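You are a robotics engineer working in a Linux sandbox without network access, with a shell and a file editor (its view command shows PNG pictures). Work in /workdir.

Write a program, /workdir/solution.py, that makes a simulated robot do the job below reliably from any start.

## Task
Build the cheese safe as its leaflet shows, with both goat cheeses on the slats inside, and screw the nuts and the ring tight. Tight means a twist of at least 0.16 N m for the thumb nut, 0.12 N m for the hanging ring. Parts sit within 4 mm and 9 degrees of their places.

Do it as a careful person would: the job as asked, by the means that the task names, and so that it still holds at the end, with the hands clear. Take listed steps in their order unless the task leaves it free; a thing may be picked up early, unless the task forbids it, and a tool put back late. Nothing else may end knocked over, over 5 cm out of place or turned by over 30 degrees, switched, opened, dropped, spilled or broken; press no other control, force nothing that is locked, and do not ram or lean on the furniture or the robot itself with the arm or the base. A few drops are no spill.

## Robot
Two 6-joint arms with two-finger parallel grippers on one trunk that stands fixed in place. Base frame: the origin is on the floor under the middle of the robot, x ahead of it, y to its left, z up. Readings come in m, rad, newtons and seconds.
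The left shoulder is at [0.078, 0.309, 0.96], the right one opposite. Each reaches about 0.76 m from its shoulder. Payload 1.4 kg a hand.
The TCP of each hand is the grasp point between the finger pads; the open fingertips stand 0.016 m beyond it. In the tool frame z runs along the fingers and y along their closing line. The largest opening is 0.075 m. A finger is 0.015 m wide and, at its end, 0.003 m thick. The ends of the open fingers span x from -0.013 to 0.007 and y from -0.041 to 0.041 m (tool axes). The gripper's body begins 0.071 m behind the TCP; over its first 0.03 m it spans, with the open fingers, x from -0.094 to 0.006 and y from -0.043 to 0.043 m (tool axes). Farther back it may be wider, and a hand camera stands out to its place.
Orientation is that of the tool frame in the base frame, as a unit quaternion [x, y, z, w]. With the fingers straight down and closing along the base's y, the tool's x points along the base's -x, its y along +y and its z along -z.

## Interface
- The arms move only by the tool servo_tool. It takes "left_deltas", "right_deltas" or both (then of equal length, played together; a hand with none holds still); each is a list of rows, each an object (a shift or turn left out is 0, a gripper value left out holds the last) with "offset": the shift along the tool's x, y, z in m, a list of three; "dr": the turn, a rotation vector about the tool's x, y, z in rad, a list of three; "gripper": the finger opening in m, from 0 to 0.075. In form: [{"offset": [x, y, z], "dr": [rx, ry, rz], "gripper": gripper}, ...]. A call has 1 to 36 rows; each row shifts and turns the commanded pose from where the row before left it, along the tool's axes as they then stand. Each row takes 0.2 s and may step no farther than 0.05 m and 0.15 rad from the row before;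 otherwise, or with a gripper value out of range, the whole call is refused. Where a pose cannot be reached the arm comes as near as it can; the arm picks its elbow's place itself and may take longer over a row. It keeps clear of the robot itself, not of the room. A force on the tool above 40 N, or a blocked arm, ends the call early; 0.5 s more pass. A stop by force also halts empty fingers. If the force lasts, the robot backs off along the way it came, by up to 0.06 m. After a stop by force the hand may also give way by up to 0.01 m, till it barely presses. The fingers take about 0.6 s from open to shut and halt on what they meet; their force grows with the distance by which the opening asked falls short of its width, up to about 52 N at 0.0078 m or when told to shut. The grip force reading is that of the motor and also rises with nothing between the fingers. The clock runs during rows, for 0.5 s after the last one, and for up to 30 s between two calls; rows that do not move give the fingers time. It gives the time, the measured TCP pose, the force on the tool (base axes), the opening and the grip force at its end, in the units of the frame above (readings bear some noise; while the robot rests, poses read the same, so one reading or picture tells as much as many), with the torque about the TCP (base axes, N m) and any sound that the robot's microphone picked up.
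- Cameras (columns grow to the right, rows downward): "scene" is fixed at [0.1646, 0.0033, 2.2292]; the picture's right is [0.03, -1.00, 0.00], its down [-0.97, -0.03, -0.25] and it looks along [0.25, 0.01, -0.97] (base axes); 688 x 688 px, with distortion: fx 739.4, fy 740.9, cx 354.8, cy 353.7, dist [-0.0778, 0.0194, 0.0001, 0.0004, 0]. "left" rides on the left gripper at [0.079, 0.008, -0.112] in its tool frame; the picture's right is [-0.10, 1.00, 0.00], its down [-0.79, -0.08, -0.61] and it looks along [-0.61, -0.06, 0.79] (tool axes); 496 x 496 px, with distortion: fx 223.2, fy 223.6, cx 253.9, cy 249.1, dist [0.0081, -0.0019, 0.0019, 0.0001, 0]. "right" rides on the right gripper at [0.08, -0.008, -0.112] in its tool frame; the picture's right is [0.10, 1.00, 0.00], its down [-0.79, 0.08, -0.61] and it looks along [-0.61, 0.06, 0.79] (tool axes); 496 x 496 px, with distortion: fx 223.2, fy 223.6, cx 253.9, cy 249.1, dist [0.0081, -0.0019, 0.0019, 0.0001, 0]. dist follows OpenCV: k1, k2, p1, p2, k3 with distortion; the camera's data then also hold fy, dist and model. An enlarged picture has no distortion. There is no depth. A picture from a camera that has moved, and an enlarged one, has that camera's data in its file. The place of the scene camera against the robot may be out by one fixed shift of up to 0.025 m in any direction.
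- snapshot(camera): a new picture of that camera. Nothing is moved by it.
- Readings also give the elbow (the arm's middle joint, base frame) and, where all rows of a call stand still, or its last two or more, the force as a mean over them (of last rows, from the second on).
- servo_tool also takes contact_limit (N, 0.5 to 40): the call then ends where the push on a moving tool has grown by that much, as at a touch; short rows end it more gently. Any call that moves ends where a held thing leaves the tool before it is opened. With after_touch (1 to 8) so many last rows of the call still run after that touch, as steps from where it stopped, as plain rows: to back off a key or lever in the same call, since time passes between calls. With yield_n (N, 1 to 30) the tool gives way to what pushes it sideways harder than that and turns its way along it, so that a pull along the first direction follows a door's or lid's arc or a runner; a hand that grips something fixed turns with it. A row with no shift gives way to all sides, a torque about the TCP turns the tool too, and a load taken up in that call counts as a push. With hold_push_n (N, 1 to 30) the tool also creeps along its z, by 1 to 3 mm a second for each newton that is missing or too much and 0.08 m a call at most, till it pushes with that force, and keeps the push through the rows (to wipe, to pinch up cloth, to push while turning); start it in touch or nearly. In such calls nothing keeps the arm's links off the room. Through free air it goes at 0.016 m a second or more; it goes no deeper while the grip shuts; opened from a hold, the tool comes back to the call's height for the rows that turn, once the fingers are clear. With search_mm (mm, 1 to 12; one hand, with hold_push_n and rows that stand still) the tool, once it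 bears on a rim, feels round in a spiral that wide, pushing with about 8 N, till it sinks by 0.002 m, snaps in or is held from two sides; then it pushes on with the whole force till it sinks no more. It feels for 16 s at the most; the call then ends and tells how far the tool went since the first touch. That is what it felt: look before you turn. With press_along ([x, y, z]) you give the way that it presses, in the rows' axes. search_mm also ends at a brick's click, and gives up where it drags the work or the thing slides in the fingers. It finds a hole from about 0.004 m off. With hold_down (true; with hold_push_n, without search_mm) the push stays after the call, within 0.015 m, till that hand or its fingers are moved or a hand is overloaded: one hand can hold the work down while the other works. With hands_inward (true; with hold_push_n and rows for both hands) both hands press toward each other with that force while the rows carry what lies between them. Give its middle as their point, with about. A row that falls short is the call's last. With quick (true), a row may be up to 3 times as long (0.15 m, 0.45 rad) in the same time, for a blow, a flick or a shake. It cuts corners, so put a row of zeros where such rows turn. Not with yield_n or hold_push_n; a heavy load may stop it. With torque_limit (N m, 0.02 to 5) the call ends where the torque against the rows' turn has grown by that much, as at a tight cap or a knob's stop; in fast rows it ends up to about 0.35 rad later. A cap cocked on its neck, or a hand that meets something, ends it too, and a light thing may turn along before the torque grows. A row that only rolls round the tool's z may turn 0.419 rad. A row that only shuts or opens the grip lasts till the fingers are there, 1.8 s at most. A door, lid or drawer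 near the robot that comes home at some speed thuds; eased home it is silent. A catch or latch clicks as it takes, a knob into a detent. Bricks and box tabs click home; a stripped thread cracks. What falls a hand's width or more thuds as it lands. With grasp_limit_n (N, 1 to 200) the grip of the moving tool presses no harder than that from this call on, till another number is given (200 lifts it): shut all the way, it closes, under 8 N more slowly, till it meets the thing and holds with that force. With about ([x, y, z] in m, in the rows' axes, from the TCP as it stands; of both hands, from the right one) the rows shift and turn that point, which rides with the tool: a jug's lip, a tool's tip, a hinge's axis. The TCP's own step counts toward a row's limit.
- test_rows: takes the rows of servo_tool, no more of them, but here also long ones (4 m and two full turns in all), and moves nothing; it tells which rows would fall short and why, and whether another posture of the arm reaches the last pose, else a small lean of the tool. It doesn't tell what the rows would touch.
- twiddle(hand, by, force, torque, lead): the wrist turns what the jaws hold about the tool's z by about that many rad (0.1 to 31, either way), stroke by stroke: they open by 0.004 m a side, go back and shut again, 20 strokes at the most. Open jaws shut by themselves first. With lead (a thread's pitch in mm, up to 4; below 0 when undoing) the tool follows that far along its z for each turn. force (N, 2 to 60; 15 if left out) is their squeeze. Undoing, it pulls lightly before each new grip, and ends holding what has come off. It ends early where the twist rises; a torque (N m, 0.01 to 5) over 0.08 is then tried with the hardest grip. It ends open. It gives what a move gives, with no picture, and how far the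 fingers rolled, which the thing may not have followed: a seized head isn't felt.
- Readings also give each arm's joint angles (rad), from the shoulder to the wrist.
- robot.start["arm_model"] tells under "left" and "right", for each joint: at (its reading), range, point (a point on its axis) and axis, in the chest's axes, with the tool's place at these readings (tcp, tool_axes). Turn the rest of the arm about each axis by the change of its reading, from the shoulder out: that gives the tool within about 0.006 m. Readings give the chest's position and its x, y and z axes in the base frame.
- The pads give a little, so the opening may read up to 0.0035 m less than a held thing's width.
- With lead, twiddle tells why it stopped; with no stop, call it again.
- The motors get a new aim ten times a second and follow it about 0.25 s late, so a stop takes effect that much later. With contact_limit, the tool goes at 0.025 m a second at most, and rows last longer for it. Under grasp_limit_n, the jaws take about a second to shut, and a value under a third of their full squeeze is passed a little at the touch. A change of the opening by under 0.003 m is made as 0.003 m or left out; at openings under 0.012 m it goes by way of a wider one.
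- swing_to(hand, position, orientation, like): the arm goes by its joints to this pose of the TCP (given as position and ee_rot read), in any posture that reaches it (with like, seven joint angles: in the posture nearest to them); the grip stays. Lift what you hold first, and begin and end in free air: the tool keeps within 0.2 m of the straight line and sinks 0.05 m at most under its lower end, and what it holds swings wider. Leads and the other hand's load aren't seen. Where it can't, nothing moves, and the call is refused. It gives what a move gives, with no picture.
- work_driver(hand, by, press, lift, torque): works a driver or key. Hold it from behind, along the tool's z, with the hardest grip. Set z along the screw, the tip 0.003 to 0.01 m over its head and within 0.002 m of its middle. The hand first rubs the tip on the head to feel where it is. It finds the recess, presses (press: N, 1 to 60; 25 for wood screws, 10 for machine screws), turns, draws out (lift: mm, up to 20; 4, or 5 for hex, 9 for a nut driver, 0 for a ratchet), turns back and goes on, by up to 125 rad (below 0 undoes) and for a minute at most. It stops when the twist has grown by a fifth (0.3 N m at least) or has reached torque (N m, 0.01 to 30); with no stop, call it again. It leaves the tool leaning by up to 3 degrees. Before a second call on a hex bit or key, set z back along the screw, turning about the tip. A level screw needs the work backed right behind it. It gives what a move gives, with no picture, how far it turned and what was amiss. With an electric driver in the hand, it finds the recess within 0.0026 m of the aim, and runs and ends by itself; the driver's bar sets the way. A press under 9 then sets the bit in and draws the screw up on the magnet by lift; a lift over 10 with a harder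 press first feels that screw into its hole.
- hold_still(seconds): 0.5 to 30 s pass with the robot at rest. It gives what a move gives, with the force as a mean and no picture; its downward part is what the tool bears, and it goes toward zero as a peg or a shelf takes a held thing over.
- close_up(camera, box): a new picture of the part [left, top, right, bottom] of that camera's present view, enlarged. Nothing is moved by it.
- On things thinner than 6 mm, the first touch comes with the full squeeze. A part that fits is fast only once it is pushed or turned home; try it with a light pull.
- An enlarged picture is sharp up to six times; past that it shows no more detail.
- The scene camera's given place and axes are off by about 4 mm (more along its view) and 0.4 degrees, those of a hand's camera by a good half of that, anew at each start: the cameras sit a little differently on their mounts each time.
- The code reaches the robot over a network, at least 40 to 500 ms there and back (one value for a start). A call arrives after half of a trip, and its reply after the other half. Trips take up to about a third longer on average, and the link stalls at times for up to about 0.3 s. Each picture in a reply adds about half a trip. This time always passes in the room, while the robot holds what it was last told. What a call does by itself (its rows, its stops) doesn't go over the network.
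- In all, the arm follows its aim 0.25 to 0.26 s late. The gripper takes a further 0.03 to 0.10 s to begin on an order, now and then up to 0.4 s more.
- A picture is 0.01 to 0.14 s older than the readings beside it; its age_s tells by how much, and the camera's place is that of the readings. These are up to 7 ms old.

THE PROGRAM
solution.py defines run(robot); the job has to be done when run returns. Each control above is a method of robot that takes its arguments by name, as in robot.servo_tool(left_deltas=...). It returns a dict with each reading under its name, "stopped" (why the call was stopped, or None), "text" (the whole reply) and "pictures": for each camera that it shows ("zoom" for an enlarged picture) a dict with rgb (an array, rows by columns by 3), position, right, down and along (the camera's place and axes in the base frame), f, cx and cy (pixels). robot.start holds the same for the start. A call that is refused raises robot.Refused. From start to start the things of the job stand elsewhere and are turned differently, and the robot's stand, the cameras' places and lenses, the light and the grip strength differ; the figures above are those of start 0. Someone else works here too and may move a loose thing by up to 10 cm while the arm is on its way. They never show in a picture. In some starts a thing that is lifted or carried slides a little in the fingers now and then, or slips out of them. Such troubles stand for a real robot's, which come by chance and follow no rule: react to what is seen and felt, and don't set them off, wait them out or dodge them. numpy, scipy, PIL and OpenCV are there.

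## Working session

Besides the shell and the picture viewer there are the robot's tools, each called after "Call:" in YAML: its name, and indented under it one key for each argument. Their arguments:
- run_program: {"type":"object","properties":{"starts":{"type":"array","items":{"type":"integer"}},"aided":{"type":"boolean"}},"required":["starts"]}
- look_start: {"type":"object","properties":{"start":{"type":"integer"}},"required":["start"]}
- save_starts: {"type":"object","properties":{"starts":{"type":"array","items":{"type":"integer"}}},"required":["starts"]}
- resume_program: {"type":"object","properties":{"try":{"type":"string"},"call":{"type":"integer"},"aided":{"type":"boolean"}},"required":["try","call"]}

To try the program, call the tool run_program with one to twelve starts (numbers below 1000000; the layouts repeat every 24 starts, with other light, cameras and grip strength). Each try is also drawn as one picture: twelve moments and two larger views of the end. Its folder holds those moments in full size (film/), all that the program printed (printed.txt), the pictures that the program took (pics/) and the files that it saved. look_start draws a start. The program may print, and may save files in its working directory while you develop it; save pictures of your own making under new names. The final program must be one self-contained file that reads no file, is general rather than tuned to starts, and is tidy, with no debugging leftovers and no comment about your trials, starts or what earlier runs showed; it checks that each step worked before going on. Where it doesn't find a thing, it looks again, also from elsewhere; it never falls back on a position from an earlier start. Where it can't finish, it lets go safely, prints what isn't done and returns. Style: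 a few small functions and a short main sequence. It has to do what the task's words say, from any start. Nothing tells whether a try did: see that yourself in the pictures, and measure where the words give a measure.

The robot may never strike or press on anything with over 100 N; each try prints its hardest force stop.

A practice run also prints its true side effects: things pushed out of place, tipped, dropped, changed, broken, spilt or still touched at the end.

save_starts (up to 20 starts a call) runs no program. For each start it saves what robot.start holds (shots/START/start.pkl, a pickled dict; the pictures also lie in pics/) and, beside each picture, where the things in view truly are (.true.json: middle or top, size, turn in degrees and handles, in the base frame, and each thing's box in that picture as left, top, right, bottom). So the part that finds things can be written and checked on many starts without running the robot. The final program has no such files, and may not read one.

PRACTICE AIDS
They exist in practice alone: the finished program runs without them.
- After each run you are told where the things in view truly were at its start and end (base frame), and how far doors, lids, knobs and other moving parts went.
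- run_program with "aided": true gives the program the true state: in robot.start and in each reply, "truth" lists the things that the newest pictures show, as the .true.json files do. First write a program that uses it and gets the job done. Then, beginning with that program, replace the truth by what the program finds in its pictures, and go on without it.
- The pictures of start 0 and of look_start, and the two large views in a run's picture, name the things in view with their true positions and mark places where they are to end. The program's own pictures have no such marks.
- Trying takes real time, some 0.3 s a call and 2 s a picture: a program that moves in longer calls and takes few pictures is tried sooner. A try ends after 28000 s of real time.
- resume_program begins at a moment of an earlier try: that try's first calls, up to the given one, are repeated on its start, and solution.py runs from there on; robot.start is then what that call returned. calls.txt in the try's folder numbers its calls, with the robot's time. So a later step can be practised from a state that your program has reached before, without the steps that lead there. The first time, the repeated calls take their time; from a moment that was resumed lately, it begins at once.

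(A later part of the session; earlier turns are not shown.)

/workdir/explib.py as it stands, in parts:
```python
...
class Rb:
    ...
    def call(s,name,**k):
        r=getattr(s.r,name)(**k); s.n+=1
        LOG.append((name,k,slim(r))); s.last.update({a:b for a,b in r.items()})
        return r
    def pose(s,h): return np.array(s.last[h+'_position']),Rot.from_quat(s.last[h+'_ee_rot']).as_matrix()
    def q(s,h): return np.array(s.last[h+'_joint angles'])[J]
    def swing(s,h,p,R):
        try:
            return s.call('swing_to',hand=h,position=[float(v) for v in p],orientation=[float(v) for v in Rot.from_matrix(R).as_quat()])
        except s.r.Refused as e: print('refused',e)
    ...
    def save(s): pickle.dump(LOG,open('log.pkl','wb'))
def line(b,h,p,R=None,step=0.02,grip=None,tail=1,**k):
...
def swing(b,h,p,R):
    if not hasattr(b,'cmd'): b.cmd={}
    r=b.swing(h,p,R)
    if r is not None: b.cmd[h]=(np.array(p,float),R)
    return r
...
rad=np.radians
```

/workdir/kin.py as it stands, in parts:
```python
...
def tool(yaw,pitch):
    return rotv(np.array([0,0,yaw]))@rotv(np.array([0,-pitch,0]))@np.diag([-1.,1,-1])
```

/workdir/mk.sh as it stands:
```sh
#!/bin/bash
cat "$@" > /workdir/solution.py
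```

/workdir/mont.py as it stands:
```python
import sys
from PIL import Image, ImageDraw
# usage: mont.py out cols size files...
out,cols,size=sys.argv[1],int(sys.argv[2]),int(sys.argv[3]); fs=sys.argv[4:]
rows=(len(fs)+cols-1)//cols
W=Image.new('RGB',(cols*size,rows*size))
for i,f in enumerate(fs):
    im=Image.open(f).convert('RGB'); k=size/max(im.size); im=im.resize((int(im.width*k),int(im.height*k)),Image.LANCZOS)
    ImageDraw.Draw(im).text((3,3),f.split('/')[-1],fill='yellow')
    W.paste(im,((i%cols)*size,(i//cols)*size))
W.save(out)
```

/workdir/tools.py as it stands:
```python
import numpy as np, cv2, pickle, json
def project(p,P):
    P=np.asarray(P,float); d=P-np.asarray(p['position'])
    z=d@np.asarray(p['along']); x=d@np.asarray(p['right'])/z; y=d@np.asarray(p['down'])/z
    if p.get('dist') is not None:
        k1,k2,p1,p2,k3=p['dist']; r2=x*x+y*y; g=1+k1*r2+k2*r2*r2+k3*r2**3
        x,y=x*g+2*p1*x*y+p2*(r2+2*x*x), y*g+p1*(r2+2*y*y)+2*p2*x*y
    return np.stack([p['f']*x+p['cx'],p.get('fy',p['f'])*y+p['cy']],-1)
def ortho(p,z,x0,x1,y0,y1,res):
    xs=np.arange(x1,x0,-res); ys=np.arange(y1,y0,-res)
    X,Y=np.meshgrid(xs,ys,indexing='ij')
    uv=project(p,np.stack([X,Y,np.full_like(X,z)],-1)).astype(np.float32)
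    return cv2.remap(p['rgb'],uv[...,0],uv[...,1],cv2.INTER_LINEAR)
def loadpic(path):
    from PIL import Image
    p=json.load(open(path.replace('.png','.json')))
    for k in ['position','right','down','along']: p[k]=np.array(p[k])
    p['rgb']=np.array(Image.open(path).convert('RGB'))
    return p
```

Call:
run_program:
  starts: [0]

```text
start 0: the program ran to its end; ended at 40 s after 32 calls; force stops 0; side effects: none; picture: runs/005_start0/film.png
truly, at the start (base frame, m): grooved post middle [0.51, -0.37, 0.79], turned -33.0 degrees; gauze panel middle [0.67, -0.245, 0.793], turned 0.0 degrees; oak slat middle [0.539, 0.501, 0.746], turned 73.0 degrees; grooved post middle [0.504, -0.221, 0.79], turned 21.0 degrees; gauze panel middle [0.67, -0.295, 0.793], turned 0.0 degrees; oak slat middle [0.429, 0.35, 0.746], turned -65.0 degrees; grooved post middle [0.792, -0.421, 0.79], turned -42.0 degrees; gauze panel middle [0.67, -0.345, 0.793], turned 0.0 degrees; oak slat middle [0.46, 0.291, 0.746], turned -92.0 degrees; grooved post middle [0.525, -0.469, 0.79], turned -130.0 degrees; gauze panel middle [0.67, -0.395, 0.793], turned 0.0 degrees; oak slat middle [0.452, 0.261, 0.746], turned -89.0 degrees; small goat cheese middle [0.45, 0.192, 0.757], turned -99.0 degrees; small goat cheese middle [0.459, -0.006, 0.757], turned 61.0 degrees; cheese safe roof middle [0.695, 0.301, 0.758], turned 111.0 degrees; thumb nut middle [0.518, 0.098, 0.747], turned -15.0 degrees
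truly, at the end (base frame, m): grooved post middle [0.51, -0.37, 0.79], turned -33.0 degrees; gauze panel middle [0.67, -0.245, 0.793], turned 0.0 degrees; oak slat middle [0.539, 0.501, 0.746], turned 73.0 degrees; grooved post middle [0.504, -0.221, 0.79], turned 21.0 degrees; gauze panel middle [0.67, -0.295, 0.793], turned 0.0 degrees; oak slat middle [0.429, 0.35, 0.746], turned -65.0 degrees; grooved post middle [0.792, -0.421, 0.79], turned -42.0 degrees; gauze panel middle [0.67, -0.345, 0.793], turned 0.0 degrees; oak slat middle [0.46, 0.291, 0.746], turned -92.0 degrees; grooved post middle [0.525, -0.469, 0.79], turned -130.0 degrees; gauze panel middle [0.67, -0.395, 0.793], turned 0.0 degrees; oak slat middle [0.452, 0.261, 0.746], turned -89.0 degrees; small goat cheese middle [0.45, 0.192, 0.757], turned -99.0 degrees; small goat cheese middle [0.459, -0.006, 0.757], turned 61.0 degrees; cheese safe roof middle [0.695, 0.301, 0.758], turned 111.0 degrees; thumb nut middle [0.518, 0.098, 0.747], turned -15.0 degrees
2  t 1.9 [0.3304 0.101  1.0199] [ -0.3  -52.04 -74.39] F [0.5, 0.3, -0.2] gap 0.0749 None
3  t 3.7 [ 0.3312 -0.1692  0.9803] [ 0.34 -0.46  0.11] F [-2.8, -1.7, -1.5] gap 0.0749 None
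8  t 8.4 [ 0.3297 -0.1696  0.9802] [ -0.16   0.03 -69.64] F [2.2, 0.4, -0.1] gap 0.0 None
12  t 12.5 [ 0.4004 -0.14    0.9995] [  0.37 -59.89  24.58] F [2.2, 1.3, 1.9] gap 0.0749 None
15  t 16.4 [ 0.5001 -0.1297  0.9506] [ -0.16 -20.08  20.02] F [-5.9, -1.3, -2.8] gap 0.0749 None
18  t 20.7 [ 0.5342 -0.1173  0.8297] [ -0.25 -19.95  20.04] F [-3.4, -2.1, 1.0] gap 0.0749 None
20  t 22.7 [ 0.537  -0.1222  0.831 ] [ -1.13 -19.9   19.72] F [1.0, -3.5, 2.2] gap 0.0058 None
22  t 24.8 [ 0.534  -0.1218  0.8308] [ -0.74 -20.09  19.3 ] F [2.9, -2.6, 2.0] gap 0.0054 None
23  t 26.5 [ 0.53   -0.1208  0.8307] [ -0.4  -20.25  19.25] F [3.7, -2.0, 1.2] gap 0.0054 None
24  t 28.1 [ 0.5263 -0.1203  0.8309] [ -0.16 -20.29  19.2 ] F [4.2, -1.8, 1.7] gap 0.0054 None
25  t 29.8 [ 0.5225 -0.1197  0.8308] [ -0.07 -20.44  19.21] F [4.0, -2.1, 1.1] gap 0.0054 None
26  t 31.4 [ 0.5184 -0.1193  0.8307] [  0.15 -20.48  19.28] F [5.0, -0.6, 0.4] gap 0.0054 None
27  t 33.1 [ 0.5152 -0.1185  0.8306] [  0.15 -20.48  19.28] F [4.4, -0.8, 0.1] gap 0.0054 None
29  t 35.5 [ 0.5113 -0.1183  0.8293] [  0.21 -20.01  19.37] F [3.1, 1.5, 0.0] gap 0.0749 None
```

```bash
cd /workdir; R=$(ls -d runs/* | tail -1); python3 mont.py tmp/a.png 4 480 $(ls $R/pics/*.png | grep -v /000_); head -c 600 $R/printed.txt
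```

```text
2  t 1.9 [0.3304 0.101  1.0199] [ -0.3  -52.04 -74.39] F [0.5, 0.3, -0.2] gap 0.0749 None
3  t 3.7 [ 0.3312 -0.1692  0.9803] [ 0.34 -0.46  0.11] F [-2.8, -1.7, -1.5] gap 0.0749 None
8  t 8.4 [ 0.3297 -0.1696  0.9802] [ -0.16   0.03 -69.64] F [2.2, 0.4, -0.1] gap 0.0 None
12  t 12.5 [ 0.4004 -0.14    0.9995] [  0.37 -59.89  24.58] F [2.2, 1.3, 1.9] gap 0.0749 None
15  t 16.4 [ 0.5001 -0.1297  0.9506] [ -0.16 -20.08  20.02] F [-5.9, -1.3, -2.8] gap 0.0749 None
18  t 20.7 [ 0.5342 -0.1173  0.8297] [ -0.25 -19.95  20.04] F [-3.4, -2.1, 1.0] gap 0.0749 None
20  t 22.7 [ 0.537  -0.1222  0.831 ] [ -1
```

View /workdir/tmp/a.png

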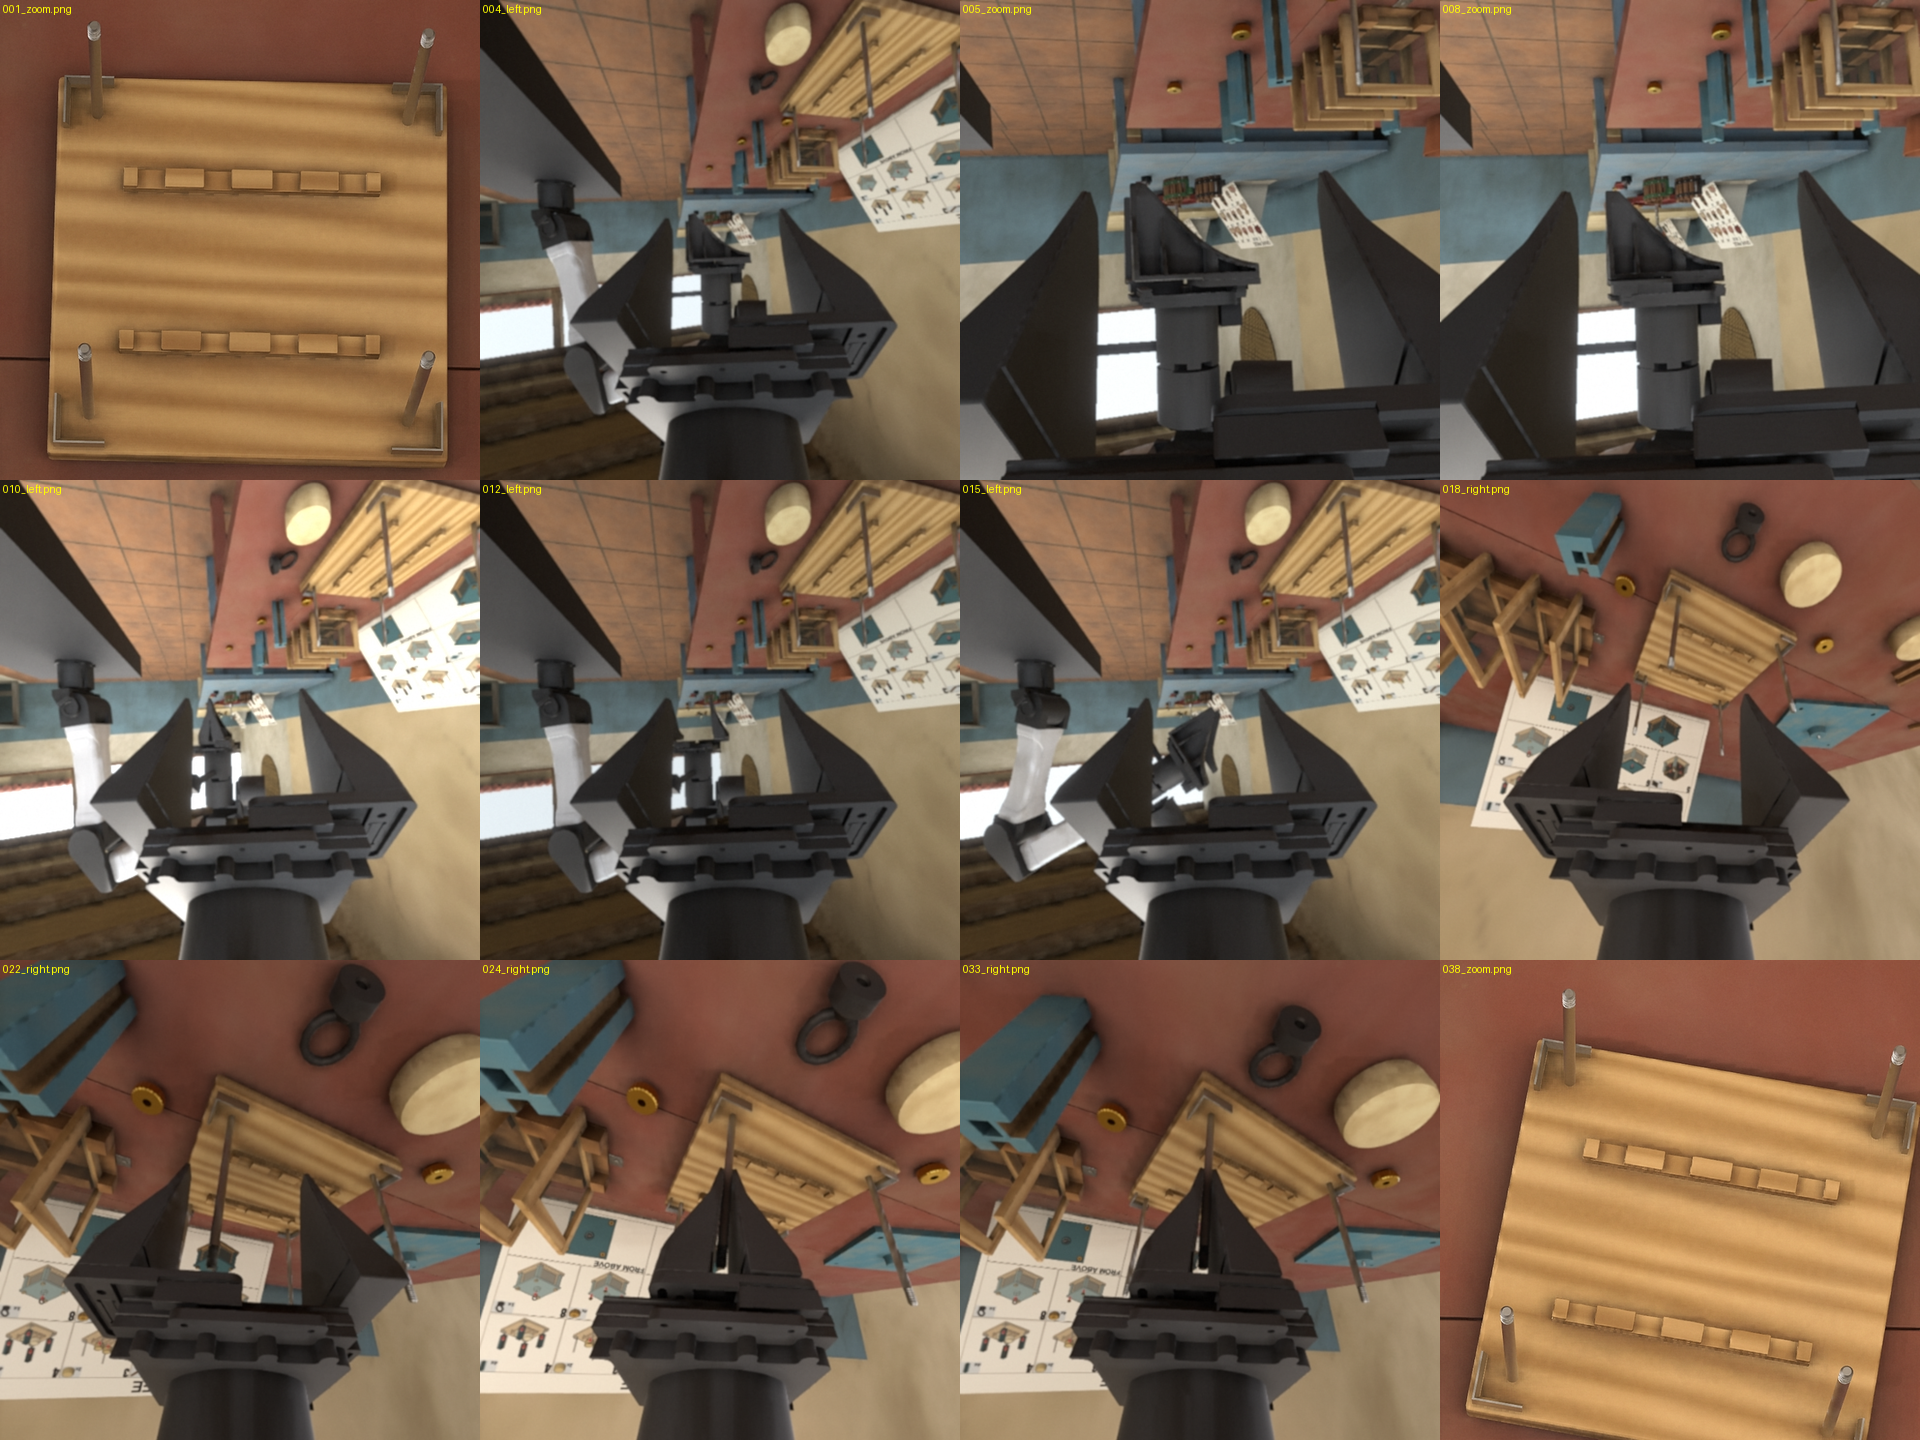

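```bash
cd /workdir
cat >> tools.py <<'E'
def ray(p,uv):
    uv=np.asarray(uv,float); x=(uv[...,0]-p['cx'])/p['f']; y=(uv[...,1]-p['cy'])/p.get('fy',p['f'])
    if p.get('dist') is not None:
        K=np.eye(3); q=cv2.undistortPoints(np.stack([x,y],-1).reshape(-1,1,2),K,np.array(p['dist'],float)).reshape(*np.shape(x),2); x,y=q[...,0],q[...,1]
    return np.asarray(p['along'])+np.asarray(x)[...,None]*p['right']+np.asarray(y)[...,None]*p['down']
def onz(p,uv,z):
    d=ray(p,uv); o=np.asarray(p['position']); return o+d*((z-o[2])/d[...,2])[...,None]
E
python3 -c "
from tools import *
np.set_printoptions(precision=4,suppress=True)
p=loadpic('runs/003_start0/pics/005_zoom.png')
print(onz(p,[(86,110),(641,122),(640,660),(69,648)],0.754))
f=onz(p,[(140,168),(585,178),(586,608),(127,597)],0.754);print(f)
for z in (0.87,0.88,0.89): print(z,onz(p,[(135,38),(613,47),(613,510),(121,499)],z)-f)
print(onz(p,[(179,240),(197,240),(237,241),(292,242),(332,243),(391,244),(431,246),(486,247),(526,248),(545,248),(545,274),(171,473),(171,499),(544,481),(544,507)],0.766))
print(onz(p,[(77,565),(77,635),(149,637),(81,631),(92,109),(163,111),(92,180)],0.762))
p=loadpic('runs/003_start0/pics/007_zoom.png')
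c=onz(p,[(15,182),(514,20),(673,484),(161,654)],0.75);print(c,np.linalg.norm(c-np.roll(c,1,0),axis=1))
c=onz(p,[(80,211),(478,81),(604,451),(198,587)],0.75);print(c,np.linalg.norm(c-np.roll(c,1,0),axis=1),c.mean(0))
print(onz(p,[(284,315),(381,315),(333,269)],0.77), onz(p,[(69,211),(92,211)],0.75))
p=loadpic('runs/003_start0/pics/009_zoom.png')
print(onz(p,[(184,190),(254,167),(284,237),(213,262),(218,206),(240,199),(249,222),(227,229),(206,183),(215,198),(239,190),(232,174)],0.84))
print(onz(p,[(363,322),(430,322),(387,322),(407,322)],0.754))
"

```

```text
[[ 0.7168  0.0632  0.754 ]
 [ 0.7182 -0.1338  0.754 ]
 [ 0.522  -0.1345  0.754 ]
 [ 0.5203  0.0618  0.754 ]]
[[ 0.6956  0.0433  0.754 ]
 [ 0.6966 -0.1141  0.754 ]
 [ 0.5398 -0.1158  0.754 ]
 [ 0.539   0.0425  0.754 ]]
0.87 [[ 0.0033  0.      0.116 ]
 [ 0.0039  0.0004  0.116 ]
 [ 0.003   0.001   0.116 ]
 [ 0.0028 -0.      0.116 ]]
0.88 [[-0.0006 -0.0003  0.126 ]
 [-0.      0.0013  0.126 ]
 [ 0.0003  0.0019  0.126 ]
 [ 0.     -0.0003  0.126 ]]
0.89 [[-0.0045 -0.0006  0.136 ]
 [-0.004   0.0022  0.136 ]
 [-0.0025  0.0028  0.136 ]
 [-0.0027 -0.0006  0.136 ]]
[[ 0.6651  0.0284  0.766 ]
 [ 0.6653  0.0221  0.766 ]
 [ 0.6654  0.0082  0.766 ]
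 [ 0.6656 -0.0111  0.766 ]
 [ 0.6656 -0.025   0.766 ]
 [ 0.6659 -0.0456  0.766 ]
 [ 0.6655 -0.0596  0.766 ]
 [ 0.6658 -0.0788  0.766 ]
 [ 0.6658 -0.0928  0.766 ]
 [ 0.666  -0.0994  0.766 ]
 [ 0.6565 -0.0995  0.766 ]
 [ 0.5805  0.0285  0.766 ]
 [ 0.5712  0.0282  0.766 ]
 [ 0.5815 -0.1     0.766 ]
 [ 0.5722 -0.1001  0.766 ]]
[[0.5478 0.0598 0.762 ]
 [0.5231 0.0589 0.762 ]
 [0.5231 0.0342 0.762 ]
 [0.5245 0.0576 0.762 ]
 [0.7143 0.0607 0.762 ]
 [0.7143 0.0356 0.762 ]
 [0.6878 0.0598 0.762 ]]
[[0.7461 0.4458 0.75  ]
 [0.8177 0.2618 0.75  ]
 [0.6341 0.1904 0.75  ]
 [0.5632 0.3744 0.75  ]] [0.1964 0.1974 0.197  0.1971]
[[0.7352 0.4202 0.75  ]
 [0.7923 0.2738 0.75  ]
 [0.6462 0.2168 0.75  ]
 [0.5892 0.363  0.75  ]] [0.1568 0.1571 0.1569 0.1569] [0.6907 0.3184 0.75  ]
[[0.6889 0.3354 0.77  ]
 [0.6899 0.2995 0.77  ]
 [0.7074 0.3187 0.77  ]] [[0.7351 0.4243 0.75  ]
 [0.7353 0.4156 0.75  ]]
[[ 0.5105 -0.1921  0.84  ]
 [ 0.5189 -0.215   0.84  ]
 [ 0.4957 -0.2246  0.84  ]
 [ 0.4867 -0.2014  0.84  ]
 [ 0.5055 -0.2032  0.84  ]
 [ 0.508  -0.2103  0.84  ]
 [ 0.5004 -0.2132  0.84  ]
 [ 0.4978 -0.206   0.84  ]
 [ 0.5131 -0.1993  0.84  ]
 [ 0.5081 -0.2022  0.84  ]
 [ 0.511  -0.21    0.84  ]
 [ 0.5164 -0.2078  0.84  ]]
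[[ 0.487  -0.2655  0.754 ]
 [ 0.4877 -0.2885  0.754 ]
 [ 0.4872 -0.2737  0.754 ]
 [ 0.4874 -0.2806  0.754 ]]
```

```bash
cd /workdir; cat > e3.py <<'E'
def proj(b,h,P):
    p,R=b.pose(h); s=1 if h=='left' else -1
    c=robot0.start['pictures'][h]; p0=np.array(robot0.start[h+'_position']); R0=Rot.from_quat(robot0.start[h+'_ee_rot']).as_matrix()
    o=p+R@R0.T@(c['position']-p0); M=np.array([c['right'],c['down'],c['along']])@R0@R.T
    d=M@(np.array(P)-o); return np.array([c['cx'],c['cy']])+c['f']*d[:2]/d[2]
def zoom(b,h,P,half):
    u=np.clip(proj(b,h,P),half,496-half)
    b.call('close_up',camera=h,box=[int(u[0]-half),int(u[1]-half),int(u[0]+half),int(u[1]+half)])
def run(robot):
    global robot0; robot0=robot
    b=Rb(robot); h='right'
    swing(b,h,[0.48,-0.08,0.95],tool(rad(20),rad(20)))
    line(b,h,[0.50,-0.08,0.90],tool(rad(20),rad(20)))
    b.call('snapshot',camera=h); zoom(b,h,[0.45,-0.09,0.75],50); zoom(b,h,[0.504,-0.221,0.84],50)
    line(b,h,[0.48,-0.04,0.88],tool(rad(0),rad(35)))
    b.call('snapshot',camera=h); zoom(b,h,[0.54,-0.12,0.87],45); zoom(b,h,[0.54,-0.12,0.76],45); zoom(b,h,[0.58,-0.04,0.765],70)
    line(b,h,[0.46,-0.05,0.88],tool(rad(80),rad(0)))
    line(b,h,[0.43,-0.04,0.82],tool(rad(80),rad(20)))
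    b.call('snapshot',camera=h); zoom(b,h,[0.45,-0.09,0.75],70)
    line(b,h,[0.42,-0.05,0.92])
    swing(b,h,[0.40,-0.3,1.0],tool(0,0))
    h='left'
    swing(b,h,[0.55,0.28,0.9],tool(0,rad(30)))
    line(b,h,[0.60,0.28,0.83],tool(0,rad(40)))
    b.call('snapshot',camera=h); zoom(b,h,[0.695,0.301,0.77],45)
    line(b,h,[0.55,0.28,0.95])
    swing(b,h,[0.3,0.3,1.0],tool(0,0))
    for bx in ([350,150,390,190],[390,150,430,190],[430,130,475,175]):
        b.call('close_up',camera='scene',box=[bx[0]+30,bx[1]-20,bx[2]+40,bx[3]-10])
    b.save()
E
./mk.sh kin.py explib.py e3.py
```

```text
(no output)
```

Call:
run_program:
  starts: [0]

```text
start 0: the program ran to its end; ended at 29 s after 25 calls; force stops 0; side effects: none; picture: runs/006_start0/film.png
truly, at the start (base frame, m): grooved post middle [0.51, -0.37, 0.79], turned -33.0 degrees; gauze panel middle [0.67, -0.245, 0.793], turned 0.0 degrees; oak slat middle [0.539, 0.501, 0.746], turned 73.0 degrees; grooved post middle [0.504, -0.221, 0.79], turned 21.0 degrees; gauze panel middle [0.67, -0.295, 0.793], turned 0.0 degrees; oak slat middle [0.429, 0.35, 0.746], turned -65.0 degrees; grooved post middle [0.792, -0.421, 0.79], turned -42.0 degrees; gauze panel middle [0.67, -0.345, 0.793], turned 0.0 degrees; oak slat middle [0.46, 0.291, 0.746], turned -92.0 degrees; grooved post middle [0.525, -0.469, 0.79], turned -130.0 degrees; gauze panel middle [0.67, -0.395, 0.793], turned 0.0 degrees; oak slat middle [0.452, 0.261, 0.746], turned -89.0 degrees; small goat cheese middle [0.45, 0.192, 0.757], turned -99.0 degrees; small goat cheese middle [0.459, -0.006, 0.757], turned 61.0 degrees; cheese safe roof middle [0.695, 0.301, 0.758], turned 111.0 degrees; thumb nut middle [0.518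, 0.098, 0.747], turned -15.0 degrees
truly, at the end (base frame, m): grooved post middle [0.51, -0.37, 0.79], turned -33.0 degrees; gauze panel middle [0.67, -0.245, 0.793], turned 0.0 degrees; oak slat middle [0.539, 0.501, 0.746], turned 73.0 degrees; grooved post middle [0.504, -0.221, 0.79], turned 21.0 degrees; gauze panel middle [0.67, -0.295, 0.793], turned 0.0 degrees; oak slat middle [0.429, 0.35, 0.746], turned -65.0 degrees; grooved post middle [0.792, -0.421, 0.79], turned -42.0 degrees; gauze panel middle [0.67, -0.345, 0.793], turned 0.0 degrees; oak slat middle [0.46, 0.291, 0.746], turned -92.0 degrees; grooved post middle [0.525, -0.469, 0.79], turned -130.0 degrees; gauze panel middle [0.67, -0.395, 0.793], turned 0.0 degrees; oak slat middle [0.452, 0.261, 0.746], turned -89.0 degrees; small goat cheese middle [0.45, 0.192, 0.757], turned -99.0 degrees; small goat cheese middle [0.459, -0.006, 0.757], turned 61.0 degrees; cheese safe roof middle [0.695, 0.301, 0.758], turned 111.0 degrees; thumb nut middle [0.518, 0.098, 0.747], turned -15.0 degrees
```

```bash
cd /workdir; R=$(ls -d runs/* | tail -1); python3 mont.py tmp/a.png 4 480 $(ls $R/pics/*.png | grep -v /000_ | head -11)  $(ls $R/pics/*.png | tail -1)
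```

```text
(no output)
```

View /workdir/tmp/a.png

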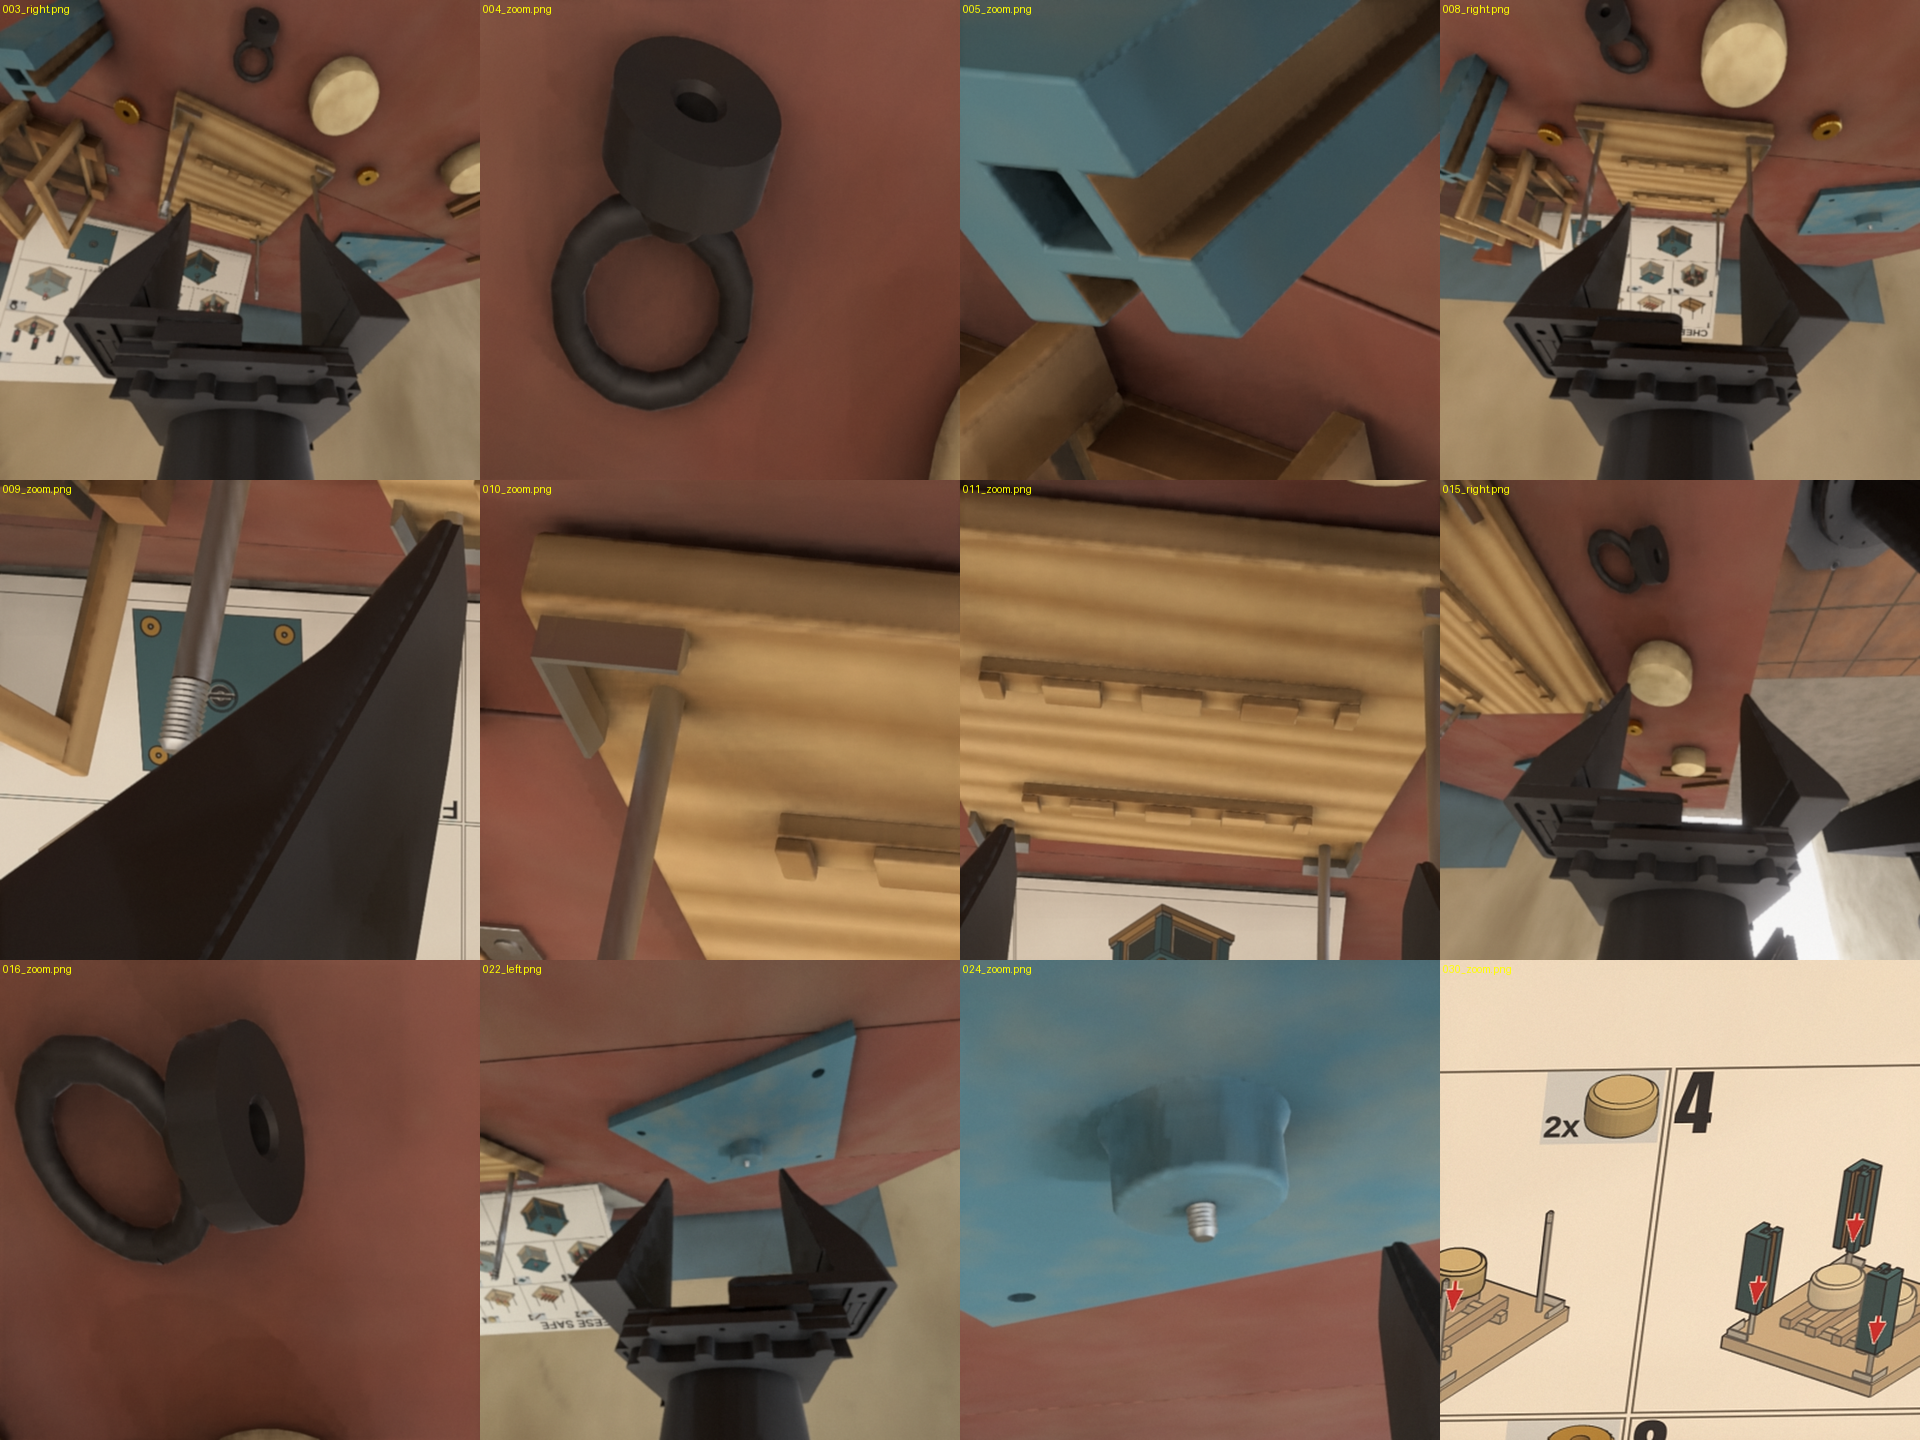

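```bash
cd /workdir
python3 -c "import matplotlib; print(matplotlib.__version__)"; python3 -c "import numba" ; python3 -c "import torch"; python3 -c "import mujoco"; python3 -c "import sklearn"; which gcc cc
cat > tmp/col.py <<'E'
import sys; sys.path.insert(0,'/workdir')
from tools import *
from PIL import Image
W=np.zeros((4*300,6*300,3),np.uint8)
for s in range(24):
    p=pickle.load(open(f'shots/{s}/start.pkl','rb'))['pictures']['scene']
    T=json.load(open(f'shots/{s}/pics/000_scene.true.json'))['things']
    px=[t['centre'][0] for t in T if 'panel' in t['name']][0]
    im=ortho(p,0.745,px-0.29,px+0.1,-0.55,0.45,0.002).reshape(-1,3).astype(float)
    im=im[im.sum(1)>30]
    L=np.log(im+2); med=np.median(L,0); L-=med
    a=L[:,0]-L[:,1]; b=L[:,2]-L[:,1]
    u=np.clip((a+1.2)/1.6*300,0,299).astype(int); v=np.clip((0.6-b)/1.9*300,0,299).astype(int)
    t=np.zeros((300,300,3),np.uint8); t[v,u]=np.clip(im*1.3,0,255)
    for g in np.arange(-1.2,0.6,0.2):
        t[::10,int((g+1.2)/1.6*299) if g<0.4 else 0]=90; t[int((0.6-g)/1.9*299),::10]=90
    cv2.putText(t,f'{s} {np.exp(med).astype(int)}',(3,12),0,0.4,(255,255,255))
    W[(s//6)*300:(s//6+1)*300,(s%6)*300:(s%6+1)*300]=t
Image.fromarray(W).save('tmp/a.png')
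E
python3 tmp/col.py
```

```text
Traceback (most recent call last):
  File "<string>", line 1, in <module>
    import matplotlib; print(matplotlib.__version__)
    ^^^^^^^^^^^^^^^^^
ModuleNotFoundError: No module named 'matplotlib'
Traceback (most recent call last):
  File "<string>", line 1, in <module>
    import numba
ModuleNotFoundError: No module named 'numba'
Traceback (most recent call last):
  File "<string>", line 1, in <module>
    import torch
ModuleNotFoundError: No module named 'torch'
Traceback (most recent call last):
  File "<string>", line 1, in <module>
    import sklearn
ModuleNotFoundError: No module named 'sklearn'
which: no gcc in (/usr/local/sbin:/usr/local/bin:/usr/sbin:/usr/bin:/sbin:/bin)
which: no cc in (/usr/local/sbin:/usr/local/bin:/usr/sbin:/usr/bin:/sbin:/bin)
```

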